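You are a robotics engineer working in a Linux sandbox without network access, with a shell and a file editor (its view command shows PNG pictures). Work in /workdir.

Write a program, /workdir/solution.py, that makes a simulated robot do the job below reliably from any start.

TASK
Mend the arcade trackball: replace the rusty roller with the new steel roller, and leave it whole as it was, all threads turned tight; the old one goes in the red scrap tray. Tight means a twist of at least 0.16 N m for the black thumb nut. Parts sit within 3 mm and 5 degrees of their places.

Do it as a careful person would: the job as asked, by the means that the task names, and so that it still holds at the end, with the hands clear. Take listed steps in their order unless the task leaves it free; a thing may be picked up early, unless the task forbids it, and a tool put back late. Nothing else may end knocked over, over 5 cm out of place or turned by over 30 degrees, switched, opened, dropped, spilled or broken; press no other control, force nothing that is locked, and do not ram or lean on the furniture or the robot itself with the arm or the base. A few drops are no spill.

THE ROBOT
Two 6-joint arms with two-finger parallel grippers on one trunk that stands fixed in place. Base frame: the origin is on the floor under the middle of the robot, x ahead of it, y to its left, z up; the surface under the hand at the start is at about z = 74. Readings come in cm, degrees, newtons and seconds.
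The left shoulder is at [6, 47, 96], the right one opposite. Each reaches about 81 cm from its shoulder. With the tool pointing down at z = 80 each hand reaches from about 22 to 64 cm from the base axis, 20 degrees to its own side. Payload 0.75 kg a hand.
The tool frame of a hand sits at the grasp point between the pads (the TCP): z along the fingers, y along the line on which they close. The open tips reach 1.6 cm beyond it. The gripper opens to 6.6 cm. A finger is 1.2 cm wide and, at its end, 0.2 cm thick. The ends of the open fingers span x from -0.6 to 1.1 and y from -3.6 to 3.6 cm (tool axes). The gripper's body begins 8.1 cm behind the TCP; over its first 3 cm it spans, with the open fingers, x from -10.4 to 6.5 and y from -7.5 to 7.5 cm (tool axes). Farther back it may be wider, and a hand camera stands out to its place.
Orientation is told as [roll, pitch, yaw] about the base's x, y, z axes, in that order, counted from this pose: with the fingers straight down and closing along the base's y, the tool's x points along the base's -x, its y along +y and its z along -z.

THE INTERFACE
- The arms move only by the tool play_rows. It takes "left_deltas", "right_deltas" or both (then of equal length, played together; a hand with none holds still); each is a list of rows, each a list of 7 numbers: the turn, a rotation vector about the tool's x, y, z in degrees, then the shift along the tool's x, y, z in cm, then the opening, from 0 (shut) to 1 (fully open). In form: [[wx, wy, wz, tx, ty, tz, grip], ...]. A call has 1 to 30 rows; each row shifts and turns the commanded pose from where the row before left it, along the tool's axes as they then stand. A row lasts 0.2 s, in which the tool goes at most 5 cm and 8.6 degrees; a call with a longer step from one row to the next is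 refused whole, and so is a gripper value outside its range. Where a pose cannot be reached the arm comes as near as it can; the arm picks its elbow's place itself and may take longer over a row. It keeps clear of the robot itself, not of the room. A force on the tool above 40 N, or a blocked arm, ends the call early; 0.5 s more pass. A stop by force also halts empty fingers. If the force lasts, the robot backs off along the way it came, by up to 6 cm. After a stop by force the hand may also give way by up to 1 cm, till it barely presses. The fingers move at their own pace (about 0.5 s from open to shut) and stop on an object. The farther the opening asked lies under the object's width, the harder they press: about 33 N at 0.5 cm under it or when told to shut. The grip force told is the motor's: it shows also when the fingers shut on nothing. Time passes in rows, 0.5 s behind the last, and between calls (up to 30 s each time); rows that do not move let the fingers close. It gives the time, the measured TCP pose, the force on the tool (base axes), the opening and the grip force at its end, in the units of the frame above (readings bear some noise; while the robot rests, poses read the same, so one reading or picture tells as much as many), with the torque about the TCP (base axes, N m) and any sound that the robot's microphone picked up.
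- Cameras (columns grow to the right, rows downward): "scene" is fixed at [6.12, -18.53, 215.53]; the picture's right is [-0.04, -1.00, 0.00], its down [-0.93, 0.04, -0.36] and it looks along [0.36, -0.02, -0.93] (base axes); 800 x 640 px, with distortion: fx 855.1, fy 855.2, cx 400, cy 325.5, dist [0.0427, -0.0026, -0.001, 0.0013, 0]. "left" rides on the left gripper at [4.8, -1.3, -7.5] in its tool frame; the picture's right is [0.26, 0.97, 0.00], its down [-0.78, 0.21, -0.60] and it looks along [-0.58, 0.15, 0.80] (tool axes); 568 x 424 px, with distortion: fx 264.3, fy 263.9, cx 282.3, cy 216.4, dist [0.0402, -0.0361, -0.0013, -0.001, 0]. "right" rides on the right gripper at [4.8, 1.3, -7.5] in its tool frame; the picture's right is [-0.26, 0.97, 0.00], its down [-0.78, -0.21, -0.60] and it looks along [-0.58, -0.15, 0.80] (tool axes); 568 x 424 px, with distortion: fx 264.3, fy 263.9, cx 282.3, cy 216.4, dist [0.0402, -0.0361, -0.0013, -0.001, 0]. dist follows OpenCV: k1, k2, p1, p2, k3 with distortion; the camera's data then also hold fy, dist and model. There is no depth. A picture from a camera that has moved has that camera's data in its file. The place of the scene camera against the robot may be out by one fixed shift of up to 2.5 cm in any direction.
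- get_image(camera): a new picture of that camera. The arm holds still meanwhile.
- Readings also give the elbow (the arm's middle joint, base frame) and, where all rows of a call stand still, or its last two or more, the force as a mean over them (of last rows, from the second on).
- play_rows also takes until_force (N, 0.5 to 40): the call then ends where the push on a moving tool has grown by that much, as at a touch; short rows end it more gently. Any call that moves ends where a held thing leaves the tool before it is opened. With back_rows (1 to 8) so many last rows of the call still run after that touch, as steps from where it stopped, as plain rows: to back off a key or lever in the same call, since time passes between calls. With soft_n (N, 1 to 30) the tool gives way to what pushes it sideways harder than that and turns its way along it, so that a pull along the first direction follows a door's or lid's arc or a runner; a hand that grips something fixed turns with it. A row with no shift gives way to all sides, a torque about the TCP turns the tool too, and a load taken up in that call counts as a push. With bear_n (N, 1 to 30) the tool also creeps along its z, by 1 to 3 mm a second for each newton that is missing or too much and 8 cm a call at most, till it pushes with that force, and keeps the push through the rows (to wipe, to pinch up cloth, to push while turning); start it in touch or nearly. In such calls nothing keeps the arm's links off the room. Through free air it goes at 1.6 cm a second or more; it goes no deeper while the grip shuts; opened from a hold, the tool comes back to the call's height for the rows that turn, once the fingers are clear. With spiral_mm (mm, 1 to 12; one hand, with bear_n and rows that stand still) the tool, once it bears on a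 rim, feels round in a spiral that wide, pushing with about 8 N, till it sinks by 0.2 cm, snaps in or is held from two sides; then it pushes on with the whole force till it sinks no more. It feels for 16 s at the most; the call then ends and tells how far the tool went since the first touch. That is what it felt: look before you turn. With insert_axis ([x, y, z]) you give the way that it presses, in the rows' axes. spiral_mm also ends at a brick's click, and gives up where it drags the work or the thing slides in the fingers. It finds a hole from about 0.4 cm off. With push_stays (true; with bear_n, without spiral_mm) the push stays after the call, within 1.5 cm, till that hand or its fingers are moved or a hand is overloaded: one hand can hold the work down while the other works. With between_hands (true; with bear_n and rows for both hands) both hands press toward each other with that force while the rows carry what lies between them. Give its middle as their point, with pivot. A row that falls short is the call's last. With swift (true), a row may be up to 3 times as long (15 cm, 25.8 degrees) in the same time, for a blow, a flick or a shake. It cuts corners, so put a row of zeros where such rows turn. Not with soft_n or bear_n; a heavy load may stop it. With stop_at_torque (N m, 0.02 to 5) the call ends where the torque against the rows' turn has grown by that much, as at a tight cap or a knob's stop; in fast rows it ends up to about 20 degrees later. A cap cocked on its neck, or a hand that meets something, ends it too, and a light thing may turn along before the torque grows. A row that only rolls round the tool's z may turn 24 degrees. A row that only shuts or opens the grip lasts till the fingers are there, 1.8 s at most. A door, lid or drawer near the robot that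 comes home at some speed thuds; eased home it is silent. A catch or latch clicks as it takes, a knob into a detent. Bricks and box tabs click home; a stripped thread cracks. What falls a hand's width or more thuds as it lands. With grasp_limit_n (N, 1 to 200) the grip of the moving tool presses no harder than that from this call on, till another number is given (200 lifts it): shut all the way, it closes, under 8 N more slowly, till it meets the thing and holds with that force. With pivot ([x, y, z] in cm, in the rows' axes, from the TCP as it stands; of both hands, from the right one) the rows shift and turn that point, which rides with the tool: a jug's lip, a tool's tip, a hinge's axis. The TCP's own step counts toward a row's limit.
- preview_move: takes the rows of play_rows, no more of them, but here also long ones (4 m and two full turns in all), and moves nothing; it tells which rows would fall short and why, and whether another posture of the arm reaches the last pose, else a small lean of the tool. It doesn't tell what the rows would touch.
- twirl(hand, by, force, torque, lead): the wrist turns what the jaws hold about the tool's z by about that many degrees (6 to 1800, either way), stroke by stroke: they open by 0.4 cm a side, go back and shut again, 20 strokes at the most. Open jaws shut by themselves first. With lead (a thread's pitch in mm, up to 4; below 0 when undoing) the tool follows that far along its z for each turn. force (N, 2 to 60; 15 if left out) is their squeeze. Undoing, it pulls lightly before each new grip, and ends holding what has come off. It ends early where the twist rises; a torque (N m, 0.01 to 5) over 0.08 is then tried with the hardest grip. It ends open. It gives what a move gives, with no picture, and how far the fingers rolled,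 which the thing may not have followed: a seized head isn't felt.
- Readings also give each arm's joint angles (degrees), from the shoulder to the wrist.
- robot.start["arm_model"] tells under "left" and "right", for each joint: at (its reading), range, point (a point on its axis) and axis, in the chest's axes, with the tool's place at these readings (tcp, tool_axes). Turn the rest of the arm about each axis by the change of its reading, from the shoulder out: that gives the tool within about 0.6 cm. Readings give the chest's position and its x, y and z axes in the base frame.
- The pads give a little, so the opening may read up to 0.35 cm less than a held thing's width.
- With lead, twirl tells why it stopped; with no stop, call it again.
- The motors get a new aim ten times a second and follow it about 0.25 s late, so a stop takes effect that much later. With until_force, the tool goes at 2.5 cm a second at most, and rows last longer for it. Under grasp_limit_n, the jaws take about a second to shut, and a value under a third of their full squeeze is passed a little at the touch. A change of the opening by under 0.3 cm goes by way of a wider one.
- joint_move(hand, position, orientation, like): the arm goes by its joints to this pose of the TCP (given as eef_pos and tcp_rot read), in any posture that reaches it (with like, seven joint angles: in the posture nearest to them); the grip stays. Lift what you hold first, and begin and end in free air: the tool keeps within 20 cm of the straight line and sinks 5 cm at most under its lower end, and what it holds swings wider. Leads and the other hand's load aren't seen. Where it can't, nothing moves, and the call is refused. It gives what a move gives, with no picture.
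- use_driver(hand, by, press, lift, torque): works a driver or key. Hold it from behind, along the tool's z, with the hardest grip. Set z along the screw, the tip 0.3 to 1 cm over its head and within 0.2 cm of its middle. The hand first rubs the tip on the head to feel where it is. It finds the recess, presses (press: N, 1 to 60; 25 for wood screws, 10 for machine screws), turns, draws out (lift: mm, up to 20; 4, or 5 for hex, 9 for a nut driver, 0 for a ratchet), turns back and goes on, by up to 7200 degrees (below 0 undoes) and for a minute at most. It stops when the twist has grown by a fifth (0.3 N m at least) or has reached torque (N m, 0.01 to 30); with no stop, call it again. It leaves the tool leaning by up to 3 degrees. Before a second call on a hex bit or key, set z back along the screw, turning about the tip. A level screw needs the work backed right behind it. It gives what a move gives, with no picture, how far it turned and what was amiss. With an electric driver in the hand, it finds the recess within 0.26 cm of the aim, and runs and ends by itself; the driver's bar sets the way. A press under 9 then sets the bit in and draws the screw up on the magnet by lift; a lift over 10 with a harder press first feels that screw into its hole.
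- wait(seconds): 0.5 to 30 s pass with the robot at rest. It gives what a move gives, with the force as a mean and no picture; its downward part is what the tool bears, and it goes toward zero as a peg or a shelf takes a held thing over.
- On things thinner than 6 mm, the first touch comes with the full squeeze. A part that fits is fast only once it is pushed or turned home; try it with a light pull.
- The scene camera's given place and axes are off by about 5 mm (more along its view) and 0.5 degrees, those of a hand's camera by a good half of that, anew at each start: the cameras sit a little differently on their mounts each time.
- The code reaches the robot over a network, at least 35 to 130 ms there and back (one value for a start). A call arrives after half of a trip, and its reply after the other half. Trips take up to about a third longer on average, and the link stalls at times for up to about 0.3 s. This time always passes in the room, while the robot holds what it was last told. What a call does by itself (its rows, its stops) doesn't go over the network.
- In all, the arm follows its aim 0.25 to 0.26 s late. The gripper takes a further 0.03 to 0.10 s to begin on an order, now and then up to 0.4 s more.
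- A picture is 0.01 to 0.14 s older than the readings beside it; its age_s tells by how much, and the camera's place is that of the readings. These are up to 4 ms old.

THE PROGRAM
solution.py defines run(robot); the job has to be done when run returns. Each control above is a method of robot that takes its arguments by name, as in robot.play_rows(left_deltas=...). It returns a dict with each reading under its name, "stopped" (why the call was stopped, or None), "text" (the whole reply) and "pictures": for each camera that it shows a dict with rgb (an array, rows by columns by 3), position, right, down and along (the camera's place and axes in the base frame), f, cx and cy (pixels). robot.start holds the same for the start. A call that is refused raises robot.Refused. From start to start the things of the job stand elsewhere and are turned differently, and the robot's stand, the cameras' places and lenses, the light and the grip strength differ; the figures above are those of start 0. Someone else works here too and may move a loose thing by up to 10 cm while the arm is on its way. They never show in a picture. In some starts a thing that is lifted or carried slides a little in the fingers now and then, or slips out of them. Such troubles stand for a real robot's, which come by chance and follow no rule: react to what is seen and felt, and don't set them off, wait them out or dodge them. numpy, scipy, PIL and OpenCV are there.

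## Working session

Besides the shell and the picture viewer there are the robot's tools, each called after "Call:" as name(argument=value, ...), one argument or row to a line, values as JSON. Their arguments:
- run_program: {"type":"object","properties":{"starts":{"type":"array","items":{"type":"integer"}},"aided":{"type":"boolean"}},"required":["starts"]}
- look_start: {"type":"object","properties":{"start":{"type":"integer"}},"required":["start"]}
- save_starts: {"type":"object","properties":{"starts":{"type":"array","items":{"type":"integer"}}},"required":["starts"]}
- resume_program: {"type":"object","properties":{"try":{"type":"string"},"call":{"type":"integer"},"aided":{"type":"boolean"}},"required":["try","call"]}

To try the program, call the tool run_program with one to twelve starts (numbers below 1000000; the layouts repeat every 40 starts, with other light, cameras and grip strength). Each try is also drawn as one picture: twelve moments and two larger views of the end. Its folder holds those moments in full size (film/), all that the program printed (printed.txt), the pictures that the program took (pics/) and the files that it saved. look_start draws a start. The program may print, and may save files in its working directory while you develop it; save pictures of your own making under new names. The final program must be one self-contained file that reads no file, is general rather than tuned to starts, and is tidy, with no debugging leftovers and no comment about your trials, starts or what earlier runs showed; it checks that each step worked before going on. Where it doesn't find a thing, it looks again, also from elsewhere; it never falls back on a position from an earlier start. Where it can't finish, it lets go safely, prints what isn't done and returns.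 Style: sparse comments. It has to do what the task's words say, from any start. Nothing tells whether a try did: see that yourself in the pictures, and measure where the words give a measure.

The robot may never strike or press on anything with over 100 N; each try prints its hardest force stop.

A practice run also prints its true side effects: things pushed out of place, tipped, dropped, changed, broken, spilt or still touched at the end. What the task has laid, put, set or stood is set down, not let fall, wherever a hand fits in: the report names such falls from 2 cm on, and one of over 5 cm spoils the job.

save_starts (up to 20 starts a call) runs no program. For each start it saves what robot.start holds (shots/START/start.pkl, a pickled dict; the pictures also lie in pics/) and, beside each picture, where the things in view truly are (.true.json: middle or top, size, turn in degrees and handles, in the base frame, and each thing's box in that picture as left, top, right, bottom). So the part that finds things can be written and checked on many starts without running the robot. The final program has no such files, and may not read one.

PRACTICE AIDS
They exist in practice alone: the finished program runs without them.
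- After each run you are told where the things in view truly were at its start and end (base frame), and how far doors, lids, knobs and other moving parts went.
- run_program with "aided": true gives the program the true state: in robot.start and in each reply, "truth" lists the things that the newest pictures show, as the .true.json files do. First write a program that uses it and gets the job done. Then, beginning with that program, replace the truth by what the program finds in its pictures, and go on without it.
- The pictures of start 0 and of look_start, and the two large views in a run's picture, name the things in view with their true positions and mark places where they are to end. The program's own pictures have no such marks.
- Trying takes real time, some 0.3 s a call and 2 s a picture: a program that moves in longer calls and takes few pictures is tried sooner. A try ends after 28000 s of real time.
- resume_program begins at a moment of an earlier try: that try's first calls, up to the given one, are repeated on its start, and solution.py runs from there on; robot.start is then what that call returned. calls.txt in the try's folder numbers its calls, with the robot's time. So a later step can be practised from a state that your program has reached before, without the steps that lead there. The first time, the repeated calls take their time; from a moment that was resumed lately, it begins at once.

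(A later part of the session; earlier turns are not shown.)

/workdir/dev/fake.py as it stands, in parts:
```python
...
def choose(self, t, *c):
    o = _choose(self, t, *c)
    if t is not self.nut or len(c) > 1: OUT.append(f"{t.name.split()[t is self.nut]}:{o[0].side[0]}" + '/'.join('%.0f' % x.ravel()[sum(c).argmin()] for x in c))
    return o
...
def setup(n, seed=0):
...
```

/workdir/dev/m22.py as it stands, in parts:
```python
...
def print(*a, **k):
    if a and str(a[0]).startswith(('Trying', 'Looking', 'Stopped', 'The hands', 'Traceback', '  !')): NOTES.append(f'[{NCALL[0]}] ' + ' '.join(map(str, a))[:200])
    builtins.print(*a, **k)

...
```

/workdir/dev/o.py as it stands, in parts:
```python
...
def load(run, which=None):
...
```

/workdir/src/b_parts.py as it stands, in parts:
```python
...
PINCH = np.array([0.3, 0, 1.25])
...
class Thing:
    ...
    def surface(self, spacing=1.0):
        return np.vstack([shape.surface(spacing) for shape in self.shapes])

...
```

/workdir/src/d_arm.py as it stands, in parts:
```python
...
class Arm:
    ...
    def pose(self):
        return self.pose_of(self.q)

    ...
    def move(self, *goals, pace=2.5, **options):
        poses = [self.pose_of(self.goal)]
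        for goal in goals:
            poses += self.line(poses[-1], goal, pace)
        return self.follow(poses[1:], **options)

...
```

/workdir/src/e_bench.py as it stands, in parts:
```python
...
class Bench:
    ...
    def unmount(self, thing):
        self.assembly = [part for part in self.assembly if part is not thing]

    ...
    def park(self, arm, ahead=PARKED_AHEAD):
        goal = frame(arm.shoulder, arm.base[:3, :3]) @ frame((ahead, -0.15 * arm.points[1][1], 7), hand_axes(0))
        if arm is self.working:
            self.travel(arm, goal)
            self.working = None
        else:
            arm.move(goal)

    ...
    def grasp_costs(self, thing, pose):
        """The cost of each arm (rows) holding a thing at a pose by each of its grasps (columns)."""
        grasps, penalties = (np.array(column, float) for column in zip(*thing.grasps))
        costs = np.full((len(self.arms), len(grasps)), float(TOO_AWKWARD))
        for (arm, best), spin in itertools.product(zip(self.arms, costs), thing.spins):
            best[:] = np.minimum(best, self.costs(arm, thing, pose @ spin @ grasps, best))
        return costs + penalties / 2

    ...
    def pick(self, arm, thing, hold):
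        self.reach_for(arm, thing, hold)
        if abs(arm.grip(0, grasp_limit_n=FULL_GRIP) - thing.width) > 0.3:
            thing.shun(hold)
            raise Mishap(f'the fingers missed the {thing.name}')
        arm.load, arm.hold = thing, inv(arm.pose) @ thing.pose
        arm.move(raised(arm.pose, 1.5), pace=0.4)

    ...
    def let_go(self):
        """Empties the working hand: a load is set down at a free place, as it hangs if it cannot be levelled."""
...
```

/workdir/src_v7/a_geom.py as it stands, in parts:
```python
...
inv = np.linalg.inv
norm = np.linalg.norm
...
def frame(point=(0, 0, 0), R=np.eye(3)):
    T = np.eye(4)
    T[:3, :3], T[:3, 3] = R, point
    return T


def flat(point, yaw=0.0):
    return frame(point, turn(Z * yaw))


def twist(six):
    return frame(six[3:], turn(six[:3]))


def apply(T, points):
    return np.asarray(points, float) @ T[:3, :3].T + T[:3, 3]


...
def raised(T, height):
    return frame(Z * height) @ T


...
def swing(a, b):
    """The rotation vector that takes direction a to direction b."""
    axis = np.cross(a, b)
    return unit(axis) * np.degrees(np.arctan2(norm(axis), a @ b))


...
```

```bash
cd /workdir && cat src/d_arm.py; cat dev/o.py | head -40
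```

```text
# ---------------------------------------------------------------- arms

JOINTS = [0, 1, 3, 4, 5, 6]
TOUCH = 7
# The hand must stay ahead of, or above, this edge of the room that the robot's stand needs.
STAND_FRONT, STAND_TOP = 25, 91
SLACK = np.array([0.08, 1.2, 0.22, 0, 0, 0])
# Spread of the unknowns between readings and truth: joint zeros, the arm's foot, the tool.
ERROR_SPREAD = np.array([1, 1, 1, 3, 3, 3, 0.3, 0.3, 2, 3, 3, 3, 0.25, 0.25, 0.25, 0.07, 0.07, 0.12])


class Arm:
    """One arm, calibrated by its own camera and driven with its joints' friction made up for."""

    def __init__(self, robot, side):
        self.robot, self.side = robot, side
        model, start = robot.start['arm_model'][side], robot.start
        chest = frame(start['chest position'], turn(turn_of(np.array(start['chest axes']).T)))
        self.axes = np.array([unit(chest[:3, :3] @ model['axis'][j]) for j in JOINTS])
        self.points = apply(chest, np.array(model['point'])[JOINTS])
        self.zero, self.limits = np.array(model['at'])[JOINTS], np.array(model['range'])[JOINTS]
        self.tool = chest @ frame(model['tcp'], turn(turn_of(np.array(model['tool_axes']).T)))
        shoulder, elbow, wrist = self.points[[1, 2, 4]]
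        self.span = norm(elbow - shoulder) + norm(wrist - elbow)
        self.hand_length = norm(self.tool[:3, 3] - wrist)
        self.base, self.errors, self.mount = HOME, np.zeros(len(ERROR_SPREAD)), CAMERA_MOUNT[side]
        self.opening, self.load, self.hold = FULL_OPENING, None, None
        self.take(start)
        self.aim, self.goal, self.play = self.q, self.q, np.zeros(6)

    def chain(self, q):
        """Tool pose and Jacobian in the base frame."""
        T, axes, points = HOME, [], []
        for axis, point, angle in zip(self.axes, self.points, q - self.zero):
            axes.append(T[:3, :3] @ axis)
            points.append(apply(T, point))
            R = turn(axis * angle)
            T = T @ frame(point - R @ point, R)
        T = T @ self.tool
        return T, np.r_[np.transpose(axes), np.radians(np.cross(axes, T[:3, 3] - points)).T]

    def solve(self, goal, q, damping=1e-5):
        for _ in range(12):
            T, J = self.chain(q)
            step = np.linalg.solve(J.T @ J + damping * np.eye(6), J.T @ gap(goal, T))
            q = q + step * min(1, 15 / max(np.abs(step).max(), 1e-9))
            if np.abs(step).max() < 0.005:
                break
        return q

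    def pose_of(self, q, errors=None):
        errors = self.errors if errors is None else errors
        return twist(errors[6:12]) @ self.base @ self.chain(q + errors[:6])[0] @ twist(errors[12:])

    def joints_for(self, pose, q):
        return self.solve(inv(self.foot) @ pose @ inv(twist(self.errors[12:])), q + self.errors[:6]) - self.errors[:6]

    @property
    def foot(self):
        return twist(self.errors[6:12]) @ self.base

    @property
    def pose(self):
        return self.pose_of(self.q)

    @property
    def shoulder(self):
        return apply(self.foot, self.points[1])

    def bearing(self, point):
        return heading(point - self.shoulder)

    def wrist(self, pose):
        return pose[..., :3, 3] - pose[..., :3, 2] * self.hand_length

    def spare_reach(self, pose):
        """How much farther the wrist could go; low down, the shoulder meets its stop before the arm is straight."""
        way = self.wrist(pose) - self.shoulder
        return self.span - norm(way, axis=-1) - 0.18 * np.maximum(2 - way[..., 2], 0)

    def clears_stand(self, points, margin=0):
        points = apply(inv(self.foot), points)
        return (points[..., 0] > STAND_FRONT + margin) | (points[..., 2] > STAND_TOP)

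    def attitude(self, pose):
        """The tool's lean (a rotation vector) and its roll away from the arm's plane."""
        lean = swing(-Z, pose[:3, 2])
        return lean, wrap(heading(-turn(-lean) @ pose[:3, 0]) - self.bearing(self.wrist(pose)))

    def strain(self, poses):
        """How awkward each of an array of tool poses is; infinite if it is out of reach."""
        spare = self.spare_reach(poses)
        lean = np.degrees(np.arccos(np.clip(-poses[..., 2, 2], -1, 1)))
        roll = np.abs(wrap(heading(-poses[..., :3, 0]) - self.bearing(self.wrist(poses))))
        strain = lean + lean ** 2 / 50 + roll / 40 + 25 * np.maximum(2.2 - spare, 0)
        within = (spare > 1) & (spare < self.span - 24) & (roll < 160) & self.clears_stand(poses[..., :3, 3])
        return np.where(within, strain, np.inf)

    def take(self, reply):
        side = self.side
        R = Rotation.from_euler('xyz', reply[side + '_tcp_rot'], degrees=True).as_matrix() @ FINGERS_DOWN
        q = np.array(reply[side + '_joint angles'], float)[JOINTS]
        T, J = self.chain(q)
        trust = np.array([1, 1, 1, 50, 50, 50])
        miss = gap(frame(reply[side + '_eef_pos'], R), T)
        self.q = q + np.linalg.solve(J.T * trust @ J + 0.3 * np.eye(6), J.T @ (trust * miss))
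        self.width, self.reply = reply[side + '_width'], reply
        self.support, self.torque = reply[side + '_contact_force'][2], reply[side + '_wrist_torque'][2]

    def slack(self, q):
        """Half the range over which each joint's aim can move while friction holds the joint."""
        slack = SLACK.copy()
        slack[1] *= np.interp(norm((self.wrist(self.chain(q)[0]) - self.points[1])[:2]), (20, 60), (0.6, 1))
        return slack

    def drive(self, path, rest=1, touching=False, **options):
        """Takes the joints through a list of angles."""
        aimed, rows = self.chain(self.aim)[0], []
        grip = float(np.clip(self.opening / FULL_OPENING, 0, 1))
        if not np.all(np.abs(np.diff([self.goal, *path], axis=0)) < 30):
            raise Mishap(f'the {self.side} arm has no smooth way to its goal')
        for goal in path:
            slack = self.slack(goal)
            play = np.clip(self.play + 12 * (goal - self.goal), -slack, slack)
            self.aim, self.goal, self.play = self.aim + goal - self.goal + play - self.play, goal, play
            step = inv(aimed) @ self.chain(self.aim)[0]
            aimed, spin, shift = aimed @ step, turn_of(step[:3, :3]), step[:3, 3]
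            parts = int(max(norm(spin) / 8.5, norm(shift) / 4.9)) + 1
            rows += [[*(spin / parts).tolist(), *(turn(-spin * k / parts) @ shift / parts).tolist(), grip]
                     for k in range(parts)]
        rows += [[0.0] * 6 + [grip]] * rest
        for first in range(0, len(rows), 30):
            self.take(self.robot.play_rows(**{self.side + '_deltas': rows[first:first + 30]}, **options))
            trouble = self.trouble()
            if trouble:
                self.aim, self.goal, self.play = self.q, self.q, np.zeros(6)
                raise Mishap(trouble)
        if not touching:
            slack = self.slack(self.goal)
            self.play = np.clip(self.play + 3 * (self.q - self.goal) * (np.abs(self.play) < slack), -slack, slack)
            self.goal = self.q

    def trouble(self):
        """Keeps track of the load, and tells what went wrong in the last call, if anything."""
        thing, stopped = self.load, self.reply['stopped']
        if thing:
            thing.pose = self.pose @ self.hold
            if self.width < thing.width - 0.6 or 'left the tool' in str(stopped):
                self.load = None
                return f'the {thing.name} slipped out of the fingers'
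        if stopped or 'out of reach' in self.reply['text']:
            return f"the {self.side} arm stopped short: {stopped or 'out of reach'}"
        return None

    def fine_joints_for(self, pose, q):
        """Like joints_for, but the sticky shoulder stays and the hand tips a little about its jaws instead."""
        def miss(q):
            off = inv(pose) @ self.pose_of(q)
            return np.r_[turn_of(off[:3, :3]) * [0.04, 0.015, 0.04], apply(off, PINCH) - PINCH]

        free, exact = np.delete(np.eye(6), 1, axis=0), self.joints_for(pose, q)
        for _ in range(3):
            now = miss(q)
            J = np.transpose([miss(q + e) - now for e in free * 0.01]) / 0.01
            q = q - np.linalg.lstsq(J, now, rcond=None)[0] @ free
        return q if np.abs(q - exact).max() < 20 else exact

    def follow(self, poses, fine=False, **options):
        path = [self.goal]
        for pose in poses:
            path.append((self.fine_joints_for if fine else self.joints_for)(pose, path[-1]))
        return self.drive(path[1:], **options)

    def drawn_in(self, pose, spare):
        inward = unit((self.shoulder - self.wrist(pose)) * [1, 1, 0])
        return frame(inward * max(0.0, 1.1 * (spare - self.spare_reach(pose)))) @ pose

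    def line(self, start, goal, pace=2.5):
        """Poses on the way to a goal, turning the wrist the way round that its joint allows."""
        (lean0, roll0), (lean1, roll1) = self.attitude(start), self.attitude(goal)
        yaw0 = self.bearing(self.wrist(start)) + roll0
        yaw1 = yaw0 + roll1 - roll0 + wrap(self.bearing(self.wrist(goal)) - self.bearing(self.wrist(start)))
        way = goal[:3, 3] - start[:3, 3]
        count = int(max(norm(way) / pace, np.hypot(yaw1 - yaw0, norm(lean1 - lean0)) / 7)) + 1
        poses = []
        for share in np.arange(1, count + 1) / count:
            R = turn(lean0 + (lean1 - lean0) * share) @ hand_axes(yaw0 + (yaw1 - yaw0) * share)
            poses.append(self.drawn_in(frame(start[:3, 3] + way * share, R), 0.7))
        return poses

    def move(self, *goals, pace=2.5, **options):
        poses = [self.pose_of(self.goal)]
        for goal in goals:
            poses += self.line(poses[-1], goal, pace)
        return self.follow(poses[1:], **options)

    def settle(self, goal, within=0.06, tries=8, fine=False):
        """Creeps to a nearby goal, unless something bears the hand."""
        for _ in range(tries):
            near = norm((apply(goal, PINCH) - apply(self.pose, PINCH)) * [1, 1, 0.5]) < within
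            aligned = fine or norm(gap(goal, self.pose)[:3]) < 1.2 + 4 * within
            if near and aligned or self.support > TOUCH:
                break
            q = self.joints_for(goal, self.q)
            if fine or abs(q - self.q)[1] < 0.9:
                q = self.q + 0.7 * (self.fine_joints_for(goal, self.q) - self.q)
            # The controller ignores tiny steps unless a wiggle of the wrist goes with them.
            self.drive([q + [0, 0, 0, 0, 0, 1.5], q])

    def go(self, goal, within, pace, tries=8):
        self.move(goal, pace=pace)
        self.settle(goal, within, tries)

    def grip(self, opening, **options):
        self.opening = opening
        self.drive([], rest=3, touching=True, **options)
        return self.width

    def look(self):
        self.drive([], rest=2, touching=True)
        view = View(self.robot.get_image(camera=self.side)['pictures'][self.side])
        view.q, view.width = self.q, self.width
        return self.place_camera(view)

    def place_camera(self, view):
        view.T = self.pose_of(view.q) @ self.mount
        view.blind[:] = 0
        for corners, side in itertools.product((FINGER, KNUCKLE), (-1, 1)):
            pixels = view.project((corners + Y * view.width / 2) * [1, side, 1], self.mount)
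            cv2.fillConvexPoly(view.blind, cv2.convexHull(np.clip(pixels, -9999, 9999).astype(np.int32)), 1)
        view.blind = cv2.dilate(view.blind, np.ones((7, 7), np.uint8))
        return view

    def viewpoint(self, point, distance, yaw, pitch=0.0):
        """A pose from which the camera has a point just ahead of the fingertips, leaning if it must."""
        local = self.mount[:3, 3] + unit(np.array([2.2, 0, 1.6]) - self.mount[:3, 3]) * distance
        outward = np.cross(unit((point - self.shoulder) * [1, 1, 0]), Z)
        for lean in range(0, 42, 2):
            pose = hand_at(point, turn(outward * lean) @ hand_axes(yaw, pitch), local)
            if self.spare_reach(pose) > 1.5:
                break
        return self.drawn_in(pose, 1.5)

    def fit_mount(self, views):
        """Finds how the camera sits on the hand from the outline of the open fingers."""
        nominal, view = CAMERA_MOUNT[self.side], views[0]
        light = np.mean([np.log(np.minimum(v.smooth.max(2), 150) + 25) for v in views], axis=0)
        points, ahead, sides = [], [], []
        for side in (-1, 1):
            for a, b, shares in ((ROOT_BACK, TIP_BACK, np.linspace(0.15, 0.95, 24)),
                                 (TIP_BACK, TIP_FRONT, np.linspace(0.25, 0.75, 6)),
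                                 (TIP_OUTER, ROOT_OUTER, np.linspace(0.06, 0.6, 16))):
                for share in shares:
                    points.append((a + (b - a) * share + Y * view.width / 2) * [1, side, 1])
                    ahead.append(points[-1] + (b - a) * [0.01, 0.01 * side, 0.01])
                    sides.append([side, -side])
        x = np.zeros(6)
        for reach in (24, 16, 10, 6, 4, 3):
            pixels = view.project(points, nominal @ twist(x))
            along = view.project(ahead, nominal @ twist(x)) - pixels
            normals = along[:, ::-1] * sides / norm(along, axis=1)[:, None]
            steps = np.arange(-reach - 1, reach + 1.1, 0.25)
            profile = sample(light, pixels[:, None] + normals[:, None] * steps[:, None])
            found = pixels + normals * steps[4:-4][(profile[:, 8:] - profile[:, :-8]).argmax(1)][:, None]
            x = robust_fit(lambda x: 2 * ((view.project(points, nominal @ twist(x)) - found) * normals).sum(1),
                           x, np.array([0.3, 0.3, 0.3, 0.25, 0.25, 0.4]), reach / 1.5)
        self.mount = nominal @ twist(x)

    def fit_to_marks(self, marks):
        """Fits the arm's errors to (view, point, pixel) sightings."""
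        def residuals(errors):
            return np.concatenate([view.project(point, self.pose_of(view.q, errors) @ self.mount) - pixel
                                   for view, point, pixel in marks]) * 4

        for scale in (400, 60, 16):
            self.errors = robust_fit(residuals, self.errors, ERROR_SPREAD * max(1, scale / 16), scale)

    def fit_to_edges(self, views, things, board):
        """Fits the arm's errors and the board's place to the edges seen. Gives the share of them that fits."""
        def bodies(x):
            return [*[(thing.shapes, thing.pose) for thing in things],
                    (board.shapes, board.pose @ flat((*x[-2:], 0), x[-3]))]

        def residuals(x):
            cameras, poses = [self.pose_of(view.q, x[:-3]) @ self.mount for view in views], bodies(x)
            return np.hstack([((views[v].project(apply(poses[b][1], points), cameras[v]) - pixels) * normals).sum(1)
                              for v, b, (points, pixels, normals, _) in matches])

        x = np.r_[self.errors, 0, 0, 0]
        for reach in (10, 7, 5, 3, 2):
            matches = [(v, b, self.place_camera(view).edges(shapes, T, reach, bodies(x)))
                       for v, view in enumerate(views) for b, (shapes, T) in enumerate(bodies(x))]
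            x = robust_fit(residuals, x, np.r_[ERROR_SPREAD / 2, 0.5, 0.5, 0.5], reach / 2, steps=2)
            self.errors = x[:-3]
        share = (np.abs(residuals(x)) < 1.5).sum() / max(sum(match[2][3] for match in matches), 1)
        board.pose = bodies(x)[-1][1]
        for view in views:
            self.place_camera(view)
        return share


import glob, pickle, sys, time
for _f in sorted(glob.glob('/workdir/src/[a-z]_*.py')): exec(compile(open(_f).read(), _f, 'exec'))
np.set_printoptions(precision=2, suppress=True, linewidth=200)
def load(run, which=None):
    L = pickle.load(open(sorted(glob.glob(f'/workdir/runs/{run}*/log.pkl'), key=len)[0], 'rb'))
    views = []
    for i, d in enumerate(L['views']):
        if which is not None and not (which(i, d) if callable(which) else i in which): continue
        v = View(dict(d['lens'], rgb=cv2.imdecode(d['png'], 1)))
        v.T, v.q, v.width, v.truth, v.n, v.tag, v.i, v.notes = d['T'], d['q'], d['width'], d['truth'], d['n'], d['tag'], i, d.get('notes')
        v.run = run; v.blind = cv2.imdecode(d['blind'], 0); v.hand = d.get('hand'); v.side = d.get('side')
        views.append(v)
    load.L = L
    return views
def ortho(v, origin, u, w, ur, wr, s=60, T=np.eye(4), grid=True):
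    """picture of the plane origin + a*u + b*w; a to the right, b up"""
    a, b = np.meshgrid(np.arange(ur[0], ur[1], 1 / s), np.arange(wr[1], wr[0], -1 / s))
    px = v.project(apply(T, np.array(origin, float) + a[..., None] * u + b[..., None] * w)).astype(np.float32)
    im = cv2.remap(v.rgb, px, None, cv2.INTER_CUBIC)
    im = (255 * (im / 255) ** .6).astype(np.uint8)[..., ::-1].copy()
    if grid:
        for k in range(int(np.ceil(ur[0])), int(ur[1]) + 1):
            for m in range(int(np.ceil(wr[0])), int(wr[1]) + 1):
                cv2.drawMarker(im, (int((k - ur[0]) * s), int((wr[1] - m) * s)), (0, 255, 0), 0, 5)
            cv2.putText(im, str(k), (int((k - ur[0]) * s) - 5, 12), 0, .4, (255, 0, 255))
        for m in range(int(np.ceil(wr[0])), int(wr[1]) + 1): cv2.putText(im, str(m), (2, int((wr[1] - m) * s) + 4), 0, .4, (255, 0, 255))
    return im
def tile(ims, cols, name='m'):
    h, w = max(i.shape[0] for i in ims), max(i.shape[1] for i in ims)
    out = np.zeros(((len(ims) + cols - 1) // cols * h, cols * w, 3), np.uint8)
    for k, i in enumerate(ims): out[k // cols * h:k // cols * h + i.shape[0], k % cols * w:k % cols * w + i.shape[1]] = i
    cv2.imwrite(f'/workdir/pics/{name}.png', out)
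def big(v, s=1.5, gamma=.7):
    im = cv2.resize((255 * (v.rgb / 255) ** gamma).astype(np.uint8)[..., ::-1], None, fx=s, fy=s, interpolation=cv2.INTER_CUBIC)
    cv2.putText(im, f'{getattr(v, "i", "")} n{getattr(v, "n", "")} {getattr(v, "tag", "")}', (3, 14), 0, .5, (255, 0, 255))
    return im
def dots(im, px, s, col=(0, 255, 0), r=1):
    for p in np.clip(np.reshape(px, (-1, 2)), -999, 9999): cv2.circle(im, tuple((((p + .5) * s - .5) * 8).astype(int).tolist()), int(r * 8), col, -1, cv2.LINE_AA, 3)
    return im
def tri(*obs):
```

```bash
cd /workdir && cat > dev/lg.py <<'EOF'
src = open('/workdir/dev/fake.py').read().split("if __name__")[0]
exec(src)
for n in (3, 19, 8):
  for name in ('cover', 'nut', 'ball', 'new'):
    for tilt in (0, -50, 50):
        J = setup(n)
        if J.new.pose is None: continue
        for a in J.arms: J.park(a)
        t = getattr(J, name)
        if name == 'ball':
            J.unmount(J.cover); J.cover.pose = flat((8, 16, 2.7)); J.unmount(J.nut); J.nut.pose = flat((14, 0, .7))
        if name == 'cover':
            J.unmount(J.nut); J.nut.pose = flat((14, 0, .7))
        J.unmount(t)
        arm, hold = J.choose(t, J.grasp_costs(t, t.pose))
        J.pick(arm, t, hold)
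        arm.move(raised(arm.pose, 8))
        pv = frame(PINCH)
        arm.hold = pv @ twist([0, tilt, 0, 0, 0, 0]) @ inv(pv) @ arm.hold
        t.pose = arm.pose @ arm.hold
        try:
            J.let_go(); r = 'ok'
        except Stuck as e:
            r = 'ERR ' + str(e)
        print(n, name, tilt, r, np.round(t.pose[:3, 3], 1), 'lowest %.2f' % apply(t.pose, t.surface())[:, 2].min(), 'lean %.0f' % norm(swing(Z, t.pose[:3, 2])), flush=True)
EOF
timeout 550 python3 dev/lg.py
```

```text
3 cover 0 ok [  9.  -30.    2.7] lowest 0.00 lean 0
3 cover -50 ok [  9.  -30.    5.9] lowest 0.00 lean 50
3 cover 50 ok [  9.  -30.    2.7] lowest 0.00 lean 0
3 nut 0 ok [  5.  -11.    0.7] lowest 0.00 lean 0
3 nut -50 ok [  5.  -11.    0.7] lowest 0.00 lean 0
3 nut 50 ok [  5.  -11.    1.4] lowest 0.00 lean 50
3 ball 0 ok [-12.    0.    2.1] lowest -0.80 lean 0
3 ball -50 ok [-12.    0.    2.1] lowest -0.80 lean 0
3 ball 50 ERR no smooth way [ 0.1  0.1 14.2] lowest 11.35 lean 50
3 new 0 ok [-11.  -19.    0.1] lowest -0.78 lean 5
3 new -50 ok [-11.  -19.    2.1] lowest -0.78 lean 45
3 new 50 ok [-11.  -19.    0.1] lowest -0.78 lean 5
19 cover 0 ok [  9.  -30.    2.7] lowest 0.00 lean 0
19 cover -50 ok [  9.  -30.    5.9] lowest 0.00 lean 50
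19 cover 50 ok [  9.  -30.    2.7] lowest 0.00 lean 0
19 nut 0 ok [  5.  -11.    0.7] lowest 0.00 lean 0
19 nut -50 ok [  5.  -11.    0.7] lowest 0.00 lean 0
19 nut 50 ok [  5.  -11.    1.4] lowest 0.00 lean 50
19 ball 0 ok [-12.    0.    2.1] lowest -0.80 lean 0
19 ball -50 ok [-12.    0.    2.1] lowest -0.80 lean 0
19 ball 50 ERR no smooth way [ 0.1  0.1 14.2] lowest 11.35 lean 50
19 new 0 ok [ -2.  -13.    0.9] lowest 0.02 lean 5
19 new -50 ok [ -2.  -13.    2.9] lowest 0.02 lean 45
19 new 50 ok [ -2.  -13.    2.4] lowest 0.02 lean 55
8 cover 0 ok [  9.  -30.    2.7] lowest 0.00 lean 0
8 cover -50 ok [  9.  -30.    5.9] lowest 0.00 lean 50
8 cover 50 ERR no smooth way [-0.2 -0.  16.8] lowest 9.59 lean 50
8 nut 0 ok [  3.  -11.    0.7] lowest 0.00 lean 0
8 nut -50 ok [  3.  -11.    1.4] lowest 0.00 lean 50
8 nut 50 ok [  3.  -11.    0.7] lowest 0.00 lean 0
8 ball 0 ok [-12.    0.    2.1] lowest -0.80 lean 0
8 ball -50 ok [-12.    0.    2.1] lowest -0.80 lean 0
8 ball 50 ERR no smooth way [ 0.2  0.1 14.2] lowest 11.34 lean 50
8 new 0 ok [  4.  -13.    0.9] lowest 0.02 lean 5
8 new -50 ok [  4.  -13.    2.9] lowest 0.02 lean 45
8 new 50 ok [  4.  -13.    2.4] lowest 0.02 lean 55
```

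```bash
cd /workdir && cp final_v4.py solution.py && cp -r src src_v8
```

```text
(no output)
```

Call:
run_program(
  starts=[379,381,382,384,387,388,393,395],
)

```text
start 379: the program ran to its end; ended at 2318 s after 1430 calls; force stops 0; side effects: none; picture: runs/065_start379/film.png
truly, at the start (base frame, cm): new steel roller middle [42.8, -26.5, 75.7], turned -153.0 degrees; large yellow ball middle [46.0, -4.0, 79.6], turned -90.0 degrees; cream trackball cover middle [46.8, -4.0, 80.7], turned -90.0 degrees; black thumb nut middle [51.6, -4.0, 82.0], turned -90.0 degrees; arcade trackball housing middle [46.9, -4.0, 78.3], turned -90.0 degrees; red scrap tray middle [47.5, 27.0, 76.0], turned -90.0 degrees; blue work board middle [53.5, -4.0, 75.4], turned -90.0 degrees
truly, at the end (base frame, cm): large yellow ball middle [45.9, -3.9, 79.6], turned -74.0 degrees; cream trackball cover middle [46.8, -4.0, 80.7], turned -90.0 degrees; black thumb nut middle [51.5, -4.0, 82.0], turned -46.0 degrees; rusty roller middle [47.8, 26.7, 76.1], turned -88.0 degrees; red scrap tray top [47.5, 27.0, 75.2], turned -90.0 degrees; red trackball ball middle [42.2, 45.7, 76.4], turned -26.0 degrees; small white dish middle [42.2, 45.7, 75.0], turned -26.0 degrees; red scrap tray middle [47.5, 27.0, 76.0], turned -90.0 degrees
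Done: find the parts
Done: take off the thumb nut
Done: take off the cover
Done: take out the ball
Trying again, because the rusty roller slipped out of the fingers.
Done: put the rusty roller in the scrap tray
Done: seat the new roller
Done: seat the ball
Done: seat the cover
The twist on the thumb nut reads 0.31 N m.
The twist on the thumb nut reads 0.41 N m.
Done: screw the thumb nut tight
The trackball stands 0.06 cm from its place.
Done: slide the trackball back to its place

start 381: the program ran to its end; ended at 2183 s after 1464 calls; force stops 0; side effects: none; picture: runs/065_start381/film.png
truly, at the start (base frame, cm): new steel roller middle [54.0, -16.0, 75.7], turned -18.0 degrees; large yellow ball middle [46.0, -4.0, 79.6], turned -90.0 degrees; cream trackball cover middle [46.8, -4.0, 80.7], turned -90.0 degrees; black thumb nut middle [51.6, -4.0, 82.0], turned -90.0 degrees; red scrap tray top [47.5, 27.0, 75.2], turned -90.0 degrees; red scrap tray middle [47.5, 27.0, 76.0], turned -90.0 degrees; arcade trackball housing middle [46.9, -4.0, 78.3], turned -90.0 degrees; blue work board middle [53.5, -4.0, 75.4], turned -90.0 degrees
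truly, at the end (base frame, cm): large yellow ball middle [46.0, -4.0, 79.6], turned -83.0 degrees; cream trackball cover middle [46.8, -4.0, 80.7], turned -90.0 degrees; black thumb nut middle [51.6, -4.0, 82.0], turned -87.0 degrees; rusty roller middle [47.2, 26.6, 76.1], turned -92.0 degrees; red scrap tray top [47.5, 27.0, 75.2], turned -90.0 degrees; red trackball ball middle [42.8, 53.1, 76.4], turned -34.0 degrees; small white dish middle [42.8, 53.1, 75.0], turned -34.0 degrees; red scrap tray middle [47.5, 27.0, 76.0], turned -90.0 degrees
Done: find the parts
Done: take off the thumb nut
Done: take off the cover
Done: take out the ball
Trying again, because the rusty roller slipped out of the fingers.
Trying again, because the rusty roller slipped out of the fingers.
Done: put the rusty roller in the scrap tray
Done: seat the new roller
Done: seat the ball
Done: seat the cover
The twist on the thumb nut reads 0.34 N m.
The twist on the thumb nut reads 0.40 N m.
Done: screw the thumb nut tight
The trackball stands 0.05 cm from its place.
Done: slide the trackball back to its place

start 382: the program ran to its end; ended at 1929 s after 1222 calls; force stops 0; side effects: none; picture: runs/065_start382/film.png
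truly, at the start (base frame, cm): new steel roller middle [57.8, -9.8, 75.7], turned -94.0 degrees; large yellow ball middle [46.0, -9.0, 79.6], turned -90.0 degrees; cream trackball cover middle [46.8, -9.0, 80.7], turned -90.0 degrees; black thumb nut middle [51.6, -9.0, 82.0], turned -90.0 degrees; red scrap tray top [47.5, 22.0, 75.2], turned -90.0 degrees; arcade trackball housing middle [46.9, -9.0, 78.3], turned -90.0 degrees; blue work board middle [53.5, -9.0, 75.4], turned -90.0 degrees; red scrap tray middle [47.5, 22.0, 76.0], turned -90.0 degrees
truly, at the end (base frame, cm): new steel roller middle [43.3, -10.8, 77.1], turned -89.0 degrees; steel roller middle [47.6, -6.4, 77.1], turned 1.0 degrees; large yellow ball middle [45.8, -8.9, 79.6], turned -86.0 degrees; cream trackball cover middle [46.7, -8.9, 80.7], turned -89.0 degrees; black thumb nut middle [51.4, -8.9, 82.0], turned -11.0 degrees; rusty roller middle [47.5, 21.6, 76.1], turned -89.0 degrees; red scrap tray top [47.5, 22.0, 75.2], turned -90.0 degrees; red trackball ball middle [46.6, 43.8, 76.4], turned -28.0 degrees; small white dish middle [46.6, 43.8, 75.0], turned -28.0 degrees; red scrap tray middle [47.5, 22.0, 76.0], turned -90.0 degrees
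Done: find the parts
Done: take off the thumb nut
Done: take off the cover
Done: take out the ball
Done: put the rusty roller in the scrap tray
Done: seat the new roller
Done: seat the ball
Done: seat the cover
The twist on the thumb nut reads 0.30 N m.
The twist on the thumb nut reads 0.41 N m.
Done: screw the thumb nut tight
The trackball stands 0.16 cm from its place.
Done: slide the trackball back to its place

start 384: the program ran to its end; ended at 1843 s after 1175 calls; force stops 0; side effects: none; picture: runs/065_start384/film.png
truly, at the start (base frame, cm): new steel roller middle [48.7, -25.2, 75.7], turned 0.0 degrees; large yellow ball middle [51.0, -14.0, 79.6], turned -90.0 degrees; cream trackball cover middle [51.8, -14.0, 80.7], turned -90.0 degrees; black thumb nut middle [56.6, -14.0, 82.0], turned -90.0 degrees; red scrap tray top [52.5, 17.0, 75.2], turned -90.0 degrees; arcade trackball housing middle [51.9, -14.0, 78.3], turned -90.0 degrees; blue work board middle [58.5, -14.0, 75.4], turned -90.0 degrees; red scrap tray middle [52.5, 17.0, 76.0], turned -90.0 degrees
truly, at the end (base frame, cm): steel roller middle [52.8, -11.4, 77.1], turned 0.0 degrees; large yellow ball middle [51.0, -13.9, 79.6], turned -100.0 degrees; cream trackball cover middle [51.8, -14.0, 80.7], turned -90.0 degrees; black thumb nut middle [56.6, -13.9, 82.0], turned -35.0 degrees; rusty roller middle [52.6, 16.7, 76.1], turned -90.0 degrees; red scrap tray top [52.5, 17.0, 75.2], turned -90.0 degrees; red scrap tray middle [52.5, 17.0, 76.0], turned -90.0 degrees
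Done: find the parts
Done: take off the thumb nut
Done: take off the cover
Done: take out the ball
Done: put the rusty roller in the scrap tray
Done: seat the new roller
Done: seat the ball
Done: seat the cover
The twist on the thumb nut reads 0.35 N m.
The twist on the thumb nut reads 0.26 N m.
Done: screw the thumb nut tight
The trackball stands 0.06 cm from its place.
Done: slide the trackball back to its place

start 387: the program ran to its end; ended at 2155 s after 1416 calls; force stops 0; side effects: none; picture: runs/065_start387/film.png
truly, at the start (base frame, cm): new steel roller middle [44.5, -27.4, 75.7], turned -156.0 degrees; large yellow ball middle [46.0, -4.0, 79.6], turned -90.0 degrees; cream trackball cover middle [46.8, -4.0, 80.7], turned -90.0 degrees; black thumb nut middle [51.6, -4.0, 82.0], turned -90.0 degrees; red scrap tray top [47.5, 27.0, 75.2], turned -90.0 degrees; arcade trackball housing middle [46.9, -4.0, 78.3], turned -90.0 degrees; blue work board middle [53.5, -4.0, 75.4], turned -90.0 degrees; red scrap tray middle [47.5, 27.0, 76.0], turned -90.0 degrees
truly, at the end (base frame, cm): steel roller middle [47.9, -1.4, 77.1], turned 0.0 degrees; large yellow ball middle [46.0, -3.9, 79.6], turned -90.0 degrees; cream trackball cover middle [46.9, -4.0, 80.7], turned -90.0 degrees; black thumb nut middle [51.7, -4.0, 82.0], turned -24.0 degrees; rusty roller middle [47.5, 26.7, 76.1], turned -91.0 degrees; red scrap tray top [47.5, 27.0, 75.2], turned -90.0 degrees; red trackball ball middle [48.6, 49.8, 76.4], turned 22.0 degrees; red scrap tray middle [47.5, 27.0, 76.0], turned -90.0 degrees; small white dish middle [48.6, 49.8, 75.0], turned 22.0 degrees
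Done: find the parts
Done: take off the thumb nut
Done: take off the cover
Done: take out the ball
Done: put the rusty roller in the scrap tray
Done: seat the new roller
Done: seat the ball
Done: seat the cover
The twist on the thumb nut reads 0.39 N m.
The twist on the thumb nut reads 0.27 N m.
Done: screw the thumb nut tight
The trackball stands 0.02 cm from its place.
Done: slide the trackball back to its place

start 388: the program ran to its end; ended at 2105 s after 1391 calls; force stops 0; side effects: none; picture: runs/065_start388/film.png
truly, at the start (base frame, cm): new steel roller middle [39.7, -28.0, 75.7], turned -118.0 degrees; large yellow ball middle [46.0, -4.0, 79.6], turned -90.0 degrees; cream trackball cover middle [46.8, -4.0, 80.7], turned -90.0 degrees; black thumb nut middle [51.6, -4.0, 82.0], turned -90.0 degrees; red scrap tray top [47.5, 27.0, 75.2], turned -90.0 degrees; arcade trackball housing middle [46.9, -4.0, 78.3], turned -90.0 degrees; blue work board middle [53.5, -4.0, 75.4], turned -90.0 degrees; red scrap tray middle [47.5, 27.0, 76.0], turned -90.0 degrees
truly, at the end (base frame, cm): new steel roller middle [43.5, -5.8, 77.1], turned -91.0 degrees; steel roller middle [47.9, -1.5, 77.1], turned -1.0 degrees; large yellow ball middle [46.0, -4.0, 79.6], turned -127.0 degrees; cream trackball cover middle [46.9, -4.1, 80.7], turned -90.0 degrees; black thumb nut middle [51.6, -4.1, 82.0], turned 13.0 degrees; rusty roller middle [47.6, 26.6, 76.1], turned -91.0 degrees; red scrap tray top [47.5, 27.0, 75.2], turned -90.0 degrees; red scrap tray middle [47.5, 27.0, 76.0], turned -90.0 degrees
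Done: find the parts
Done: take off the thumb nut
Done: take off the cover
Done: take out the ball
Done: put the rusty roller in the scrap tray
Done: seat the new roller
Done: seat the ball
Done: seat the cover
The twist on the thumb nut reads 0.37 N m.
The twist on the thumb nut reads 0.38 N m.
Done: screw the thumb nut tight
The trackball stands 0.09 cm from its place.
Done: slide the trackball back to its place

start 393: the program ran to its end; ended at 2031 s after 1311 calls; force stops 0; side effects: none; picture: runs/065_start393/film.png
truly, at the start (base frame, cm): new steel roller middle [39.7, -28.0, 75.7], turned -57.0 degrees; large yellow ball middle [46.0, -4.0, 79.6], turned -90.0 degrees; cream trackball cover middle [46.9, -4.0, 80.7], turned -90.0 degrees; black thumb nut middle [51.6, -4.0, 82.0], turned -90.0 degrees; red scrap tray top [47.5, 27.0, 75.2], turned -90.0 degrees; arcade trackball housing middle [46.9, -4.0, 78.3], turned -90.0 degrees; red scrap tray middle [47.5, 27.0, 76.0], turned -90.0 degrees; blue work board middle [53.5, -4.0, 75.4], turned -90.0 degrees
truly, at the end (base frame, cm): large yellow ball middle [46.1, -3.8, 79.6], turned -84.0 degrees; cream trackball cover middle [46.9, -3.9, 80.7], turned -90.0 degrees; black thumb nut middle [51.7, -3.8, 82.0], turned -29.0 degrees; rusty roller middle [47.5, 26.7, 76.1], turned -90.0 degrees; red scrap tray top [47.5, 27.0, 75.2], turned -90.0 degrees; red trackball ball middle [50.2, 46.8, 76.4], turned -6.0 degrees; red scrap tray middle [47.5, 27.0, 76.0], turned -90.0 degrees; small white dish middle [50.2, 46.8, 75.0], turned -6.0 degrees
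Done: find the parts
Done: take off the thumb nut
Done: take off the cover
Done: take out the ball
Done: put the rusty roller in the scrap tray
Done: seat the new roller
Done: seat the ball
Done: seat the cover
The twist on the thumb nut reads 0.42 N m.
The twist on the thumb nut reads 0.28 N m.
Done: screw the thumb nut tight
The trackball stands 0.15 cm from its place.
Done: slide the trackball back to its place

start 395: the program ran to its end; ended at 2168 s after 1394 calls; force stops 0; side effects: none; picture: runs/065_start395/film.png
truly, at the start (base frame, cm): new steel roller middle [57.4, -16.8, 75.7], turned 111.0 degrees; large yellow ball middle [46.0, -4.0, 79.6], turned -90.0 degrees; cream trackball cover middle [46.9, -4.0, 80.7], turned -90.0 degrees; black thumb nut middle [51.6, -4.0, 82.0], turned -90.0 degrees; red scrap tray top [47.5, 27.0, 75.2], turned -90.0 degrees; arcade trackball housing middle [46.9, -4.0, 78.3], turned -90.0 degrees; blue work board middle [53.5, -4.0, 75.4], turned -90.0 degrees; red scrap tray middle [47.5, 27.0, 76.0], turned -90.0 degrees; red trackball ball middle [46.4, 45.6, 76.4], turned 27.0 degrees
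truly, at the end (base frame, cm): large yellow ball middle [46.0, -3.9, 79.6], turned -84.0 degrees; cream trackball cover middle [46.9, -4.0, 80.7], turned -90.0 degrees; black thumb nut middle [51.6, -4.0, 82.0], turned -54.0 degrees; rusty roller middle [47.1, 26.6, 76.1], turned -92.0 degrees; red scrap tray top [47.2, 27.1, 75.2], turned -90.0 degrees; red scrap tray middle [47.2, 27.1, 76.0], turned -90.0 degrees
Done: find the parts
Done: take off the thumb nut
Done: take off the cover
Done: take out the ball
Done: put the rusty roller in the scrap tray
Done: seat the new roller
Done: seat the ball
Trying again, because the cover is not where it was.
Done: seat the cover
The twist on the thumb nut reads 0.41 N m.
The twist on the thumb nut reads 0.40 N m.
Done: screw the thumb nut tight
The trackball stands 0.10 cm from its place.
Done: slide the trackball back to its place
```

```bash
cd /workdir && python3 dev/last_open.py 065_start379 065_start381 065_start384 065_start387 065_start393 065_start395; cat dev/tq.py; cat dev/calls.py; ls runs/065_start384
```

```text
import pickle,glob,sys,cv2,numpy as np
runs=sorted(glob.glob(f'runs/{sys.argv[1]}_*'))
W,H=1500,200
im=np.full((H*len(runs),W,3),255,np.uint8)
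for k,r in enumerate(runs):
    rec=pickle.load(open(r+'/log.pkl','rb'))['extra']
    y0=k*H+H-60
    for v in (-.2,0,.16,.32,.48): cv2.line(im,(0,int(y0-v*200)),(W,int(y0-v*200)),(215,215,215) if v else (150,150,150)); cv2.putText(im,str(v),(0,int(y0-v*200)),0,.35,(0,0,0))
    cv2.putText(im,r[5:],(40,k*H+12),0,.45,(0,0,0))
    ang=np.unwrap([d['nut']-d['housing'] for d in rec],period=360)
    xs=30+np.arange(len(rec))*3.4
    for i in range(1,len(rec)):
        if rec[i]['n']!=rec[i-1]['n']:
            cv2.line(im,(int(xs[i]-2),k*H),(int(xs[i]-2),k*H+H),(200,200,200)); cv2.putText(im,'%d'%ang[i-1],(int(xs[i]-20),k*H+H-4),0,.4,(255,0,0)); continue
        mv=abs(ang[min(i+1,len(rec)-1)]-ang[i-1])>=2.5
        cv2.line(im,(int(xs[i-1]),int(y0-rec[i-1]['tz']*200)),(int(xs[i]),int(y0-rec[i]['tz']*200)),(0,0,255) if mv else (0,0,0),1,16)
        cv2.circle(im,(int(xs[i]),int(y0-rec[i]['T'][2]*200)),1,(0,170,0))
        cv2.line(im,(int(xs[i-1]),int(y0+ang[i-1]*.9)),(int(xs[i]),int(y0+ang[i]*.9)),(255,0,0),1,16)
cv2.imwrite('pics/m.png',im)
import glob, os, sys
def show(run, lo, hi):
    calls = [l.split() for l in open(f'runs/{run}/calls.txt')]
    pics = sorted((os.path.basename(f) for f in glob.glob(f'runs/{run}/pics/*.png') if not os.path.basename(f).startswith('000')), key=lambda f: int(f.split('_')[0]))
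    it = iter(pics); t0 = 0
    for n, t, _, name in calls:
        p = next(it) if name == 'get_image' else ''
        if lo <= int(n) <= hi: print(f'{n}:{float(t) - t0:.1f}{" " + p if p else ""}', end=' | ')
        t0 = float(t)
    print()
show(sys.argv[1], int(sys.argv[2]), int(sys.argv[3]))
calls.txt
film
film.png
pics
printed.txt
solution.py
```

View /workdir/pics/m.png

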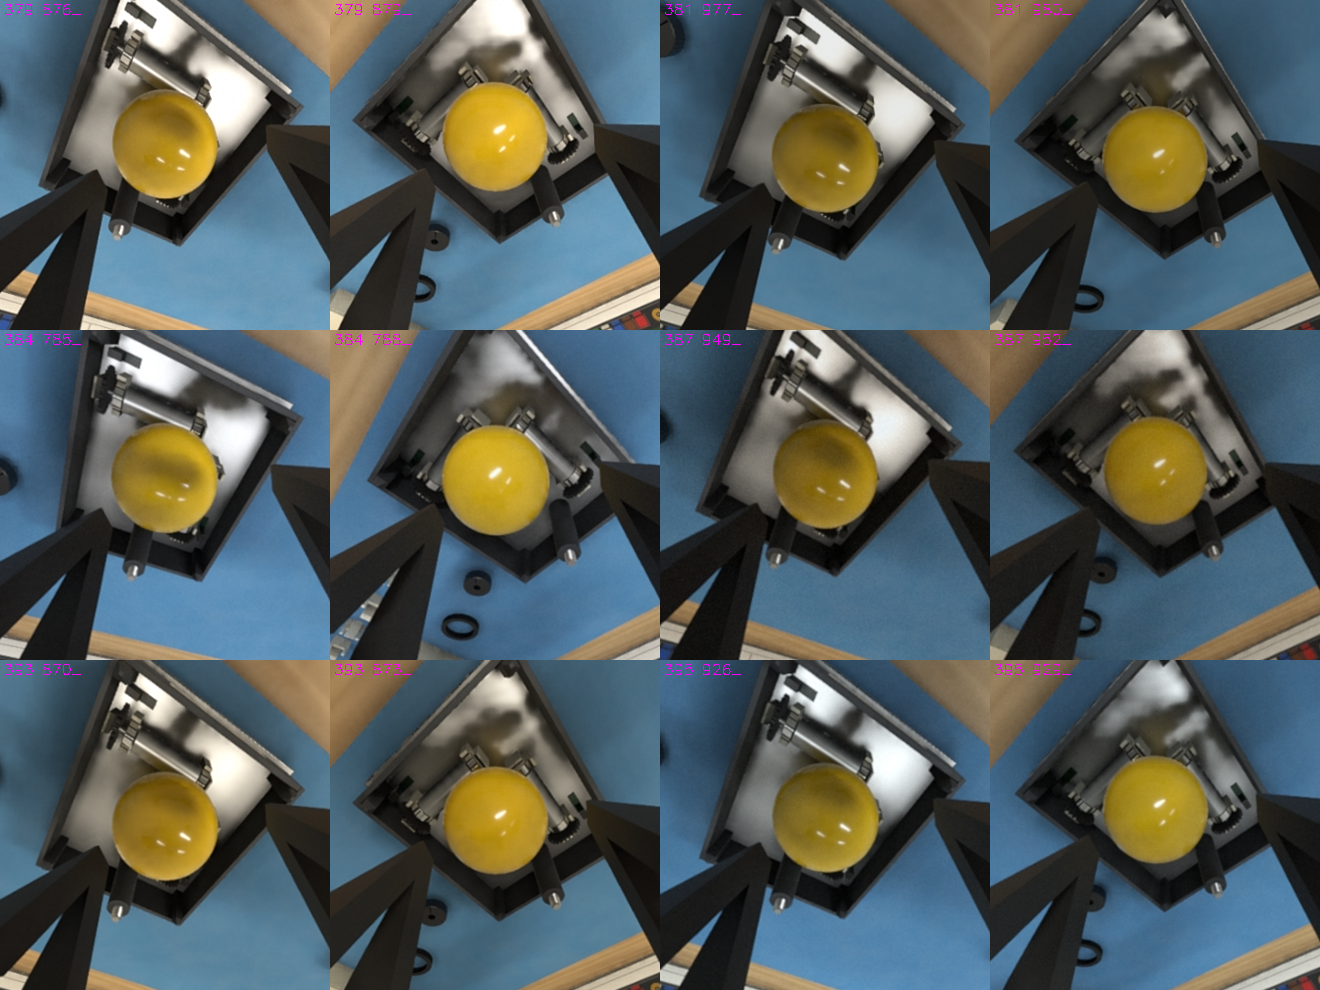

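```bash
cd /workdir && python3 - <<'EOF'
import pickle, glob, os
seen=set()
for f in sorted(glob.glob('runs/*/log.pkl'), reverse=True):
    r=f.split('/')[1][:3]
    if r in seen or os.path.getsize(f)>3e8: continue
    seen.add(r)
    try:
        e=pickle.load(open(f,'rb')).get('extra')
    except Exception as x:
        continue
    if e and isinstance(e[0],dict) and 'tz' in e[0]: print(f, len(e), list(e[0]), len(glob.glob(f'runs/{r}_*')))
EOF
```

```text
runs/043_start9/log.pkl 213 ['n', 'way', 'cmd', 'yaw', 'F', 'T', 'tz', 'w', 'g', 'lead', 'nut', 'housing', 'c', 'call'] 3
runs/042_start9/log.pkl 390 ['n', 'way', 'cmd', 'yaw', 'F', 'T', 'tz', 'w', 'g', 'lead', 'nut', 'cover', 'housing', 'c', 'call'] 5
```

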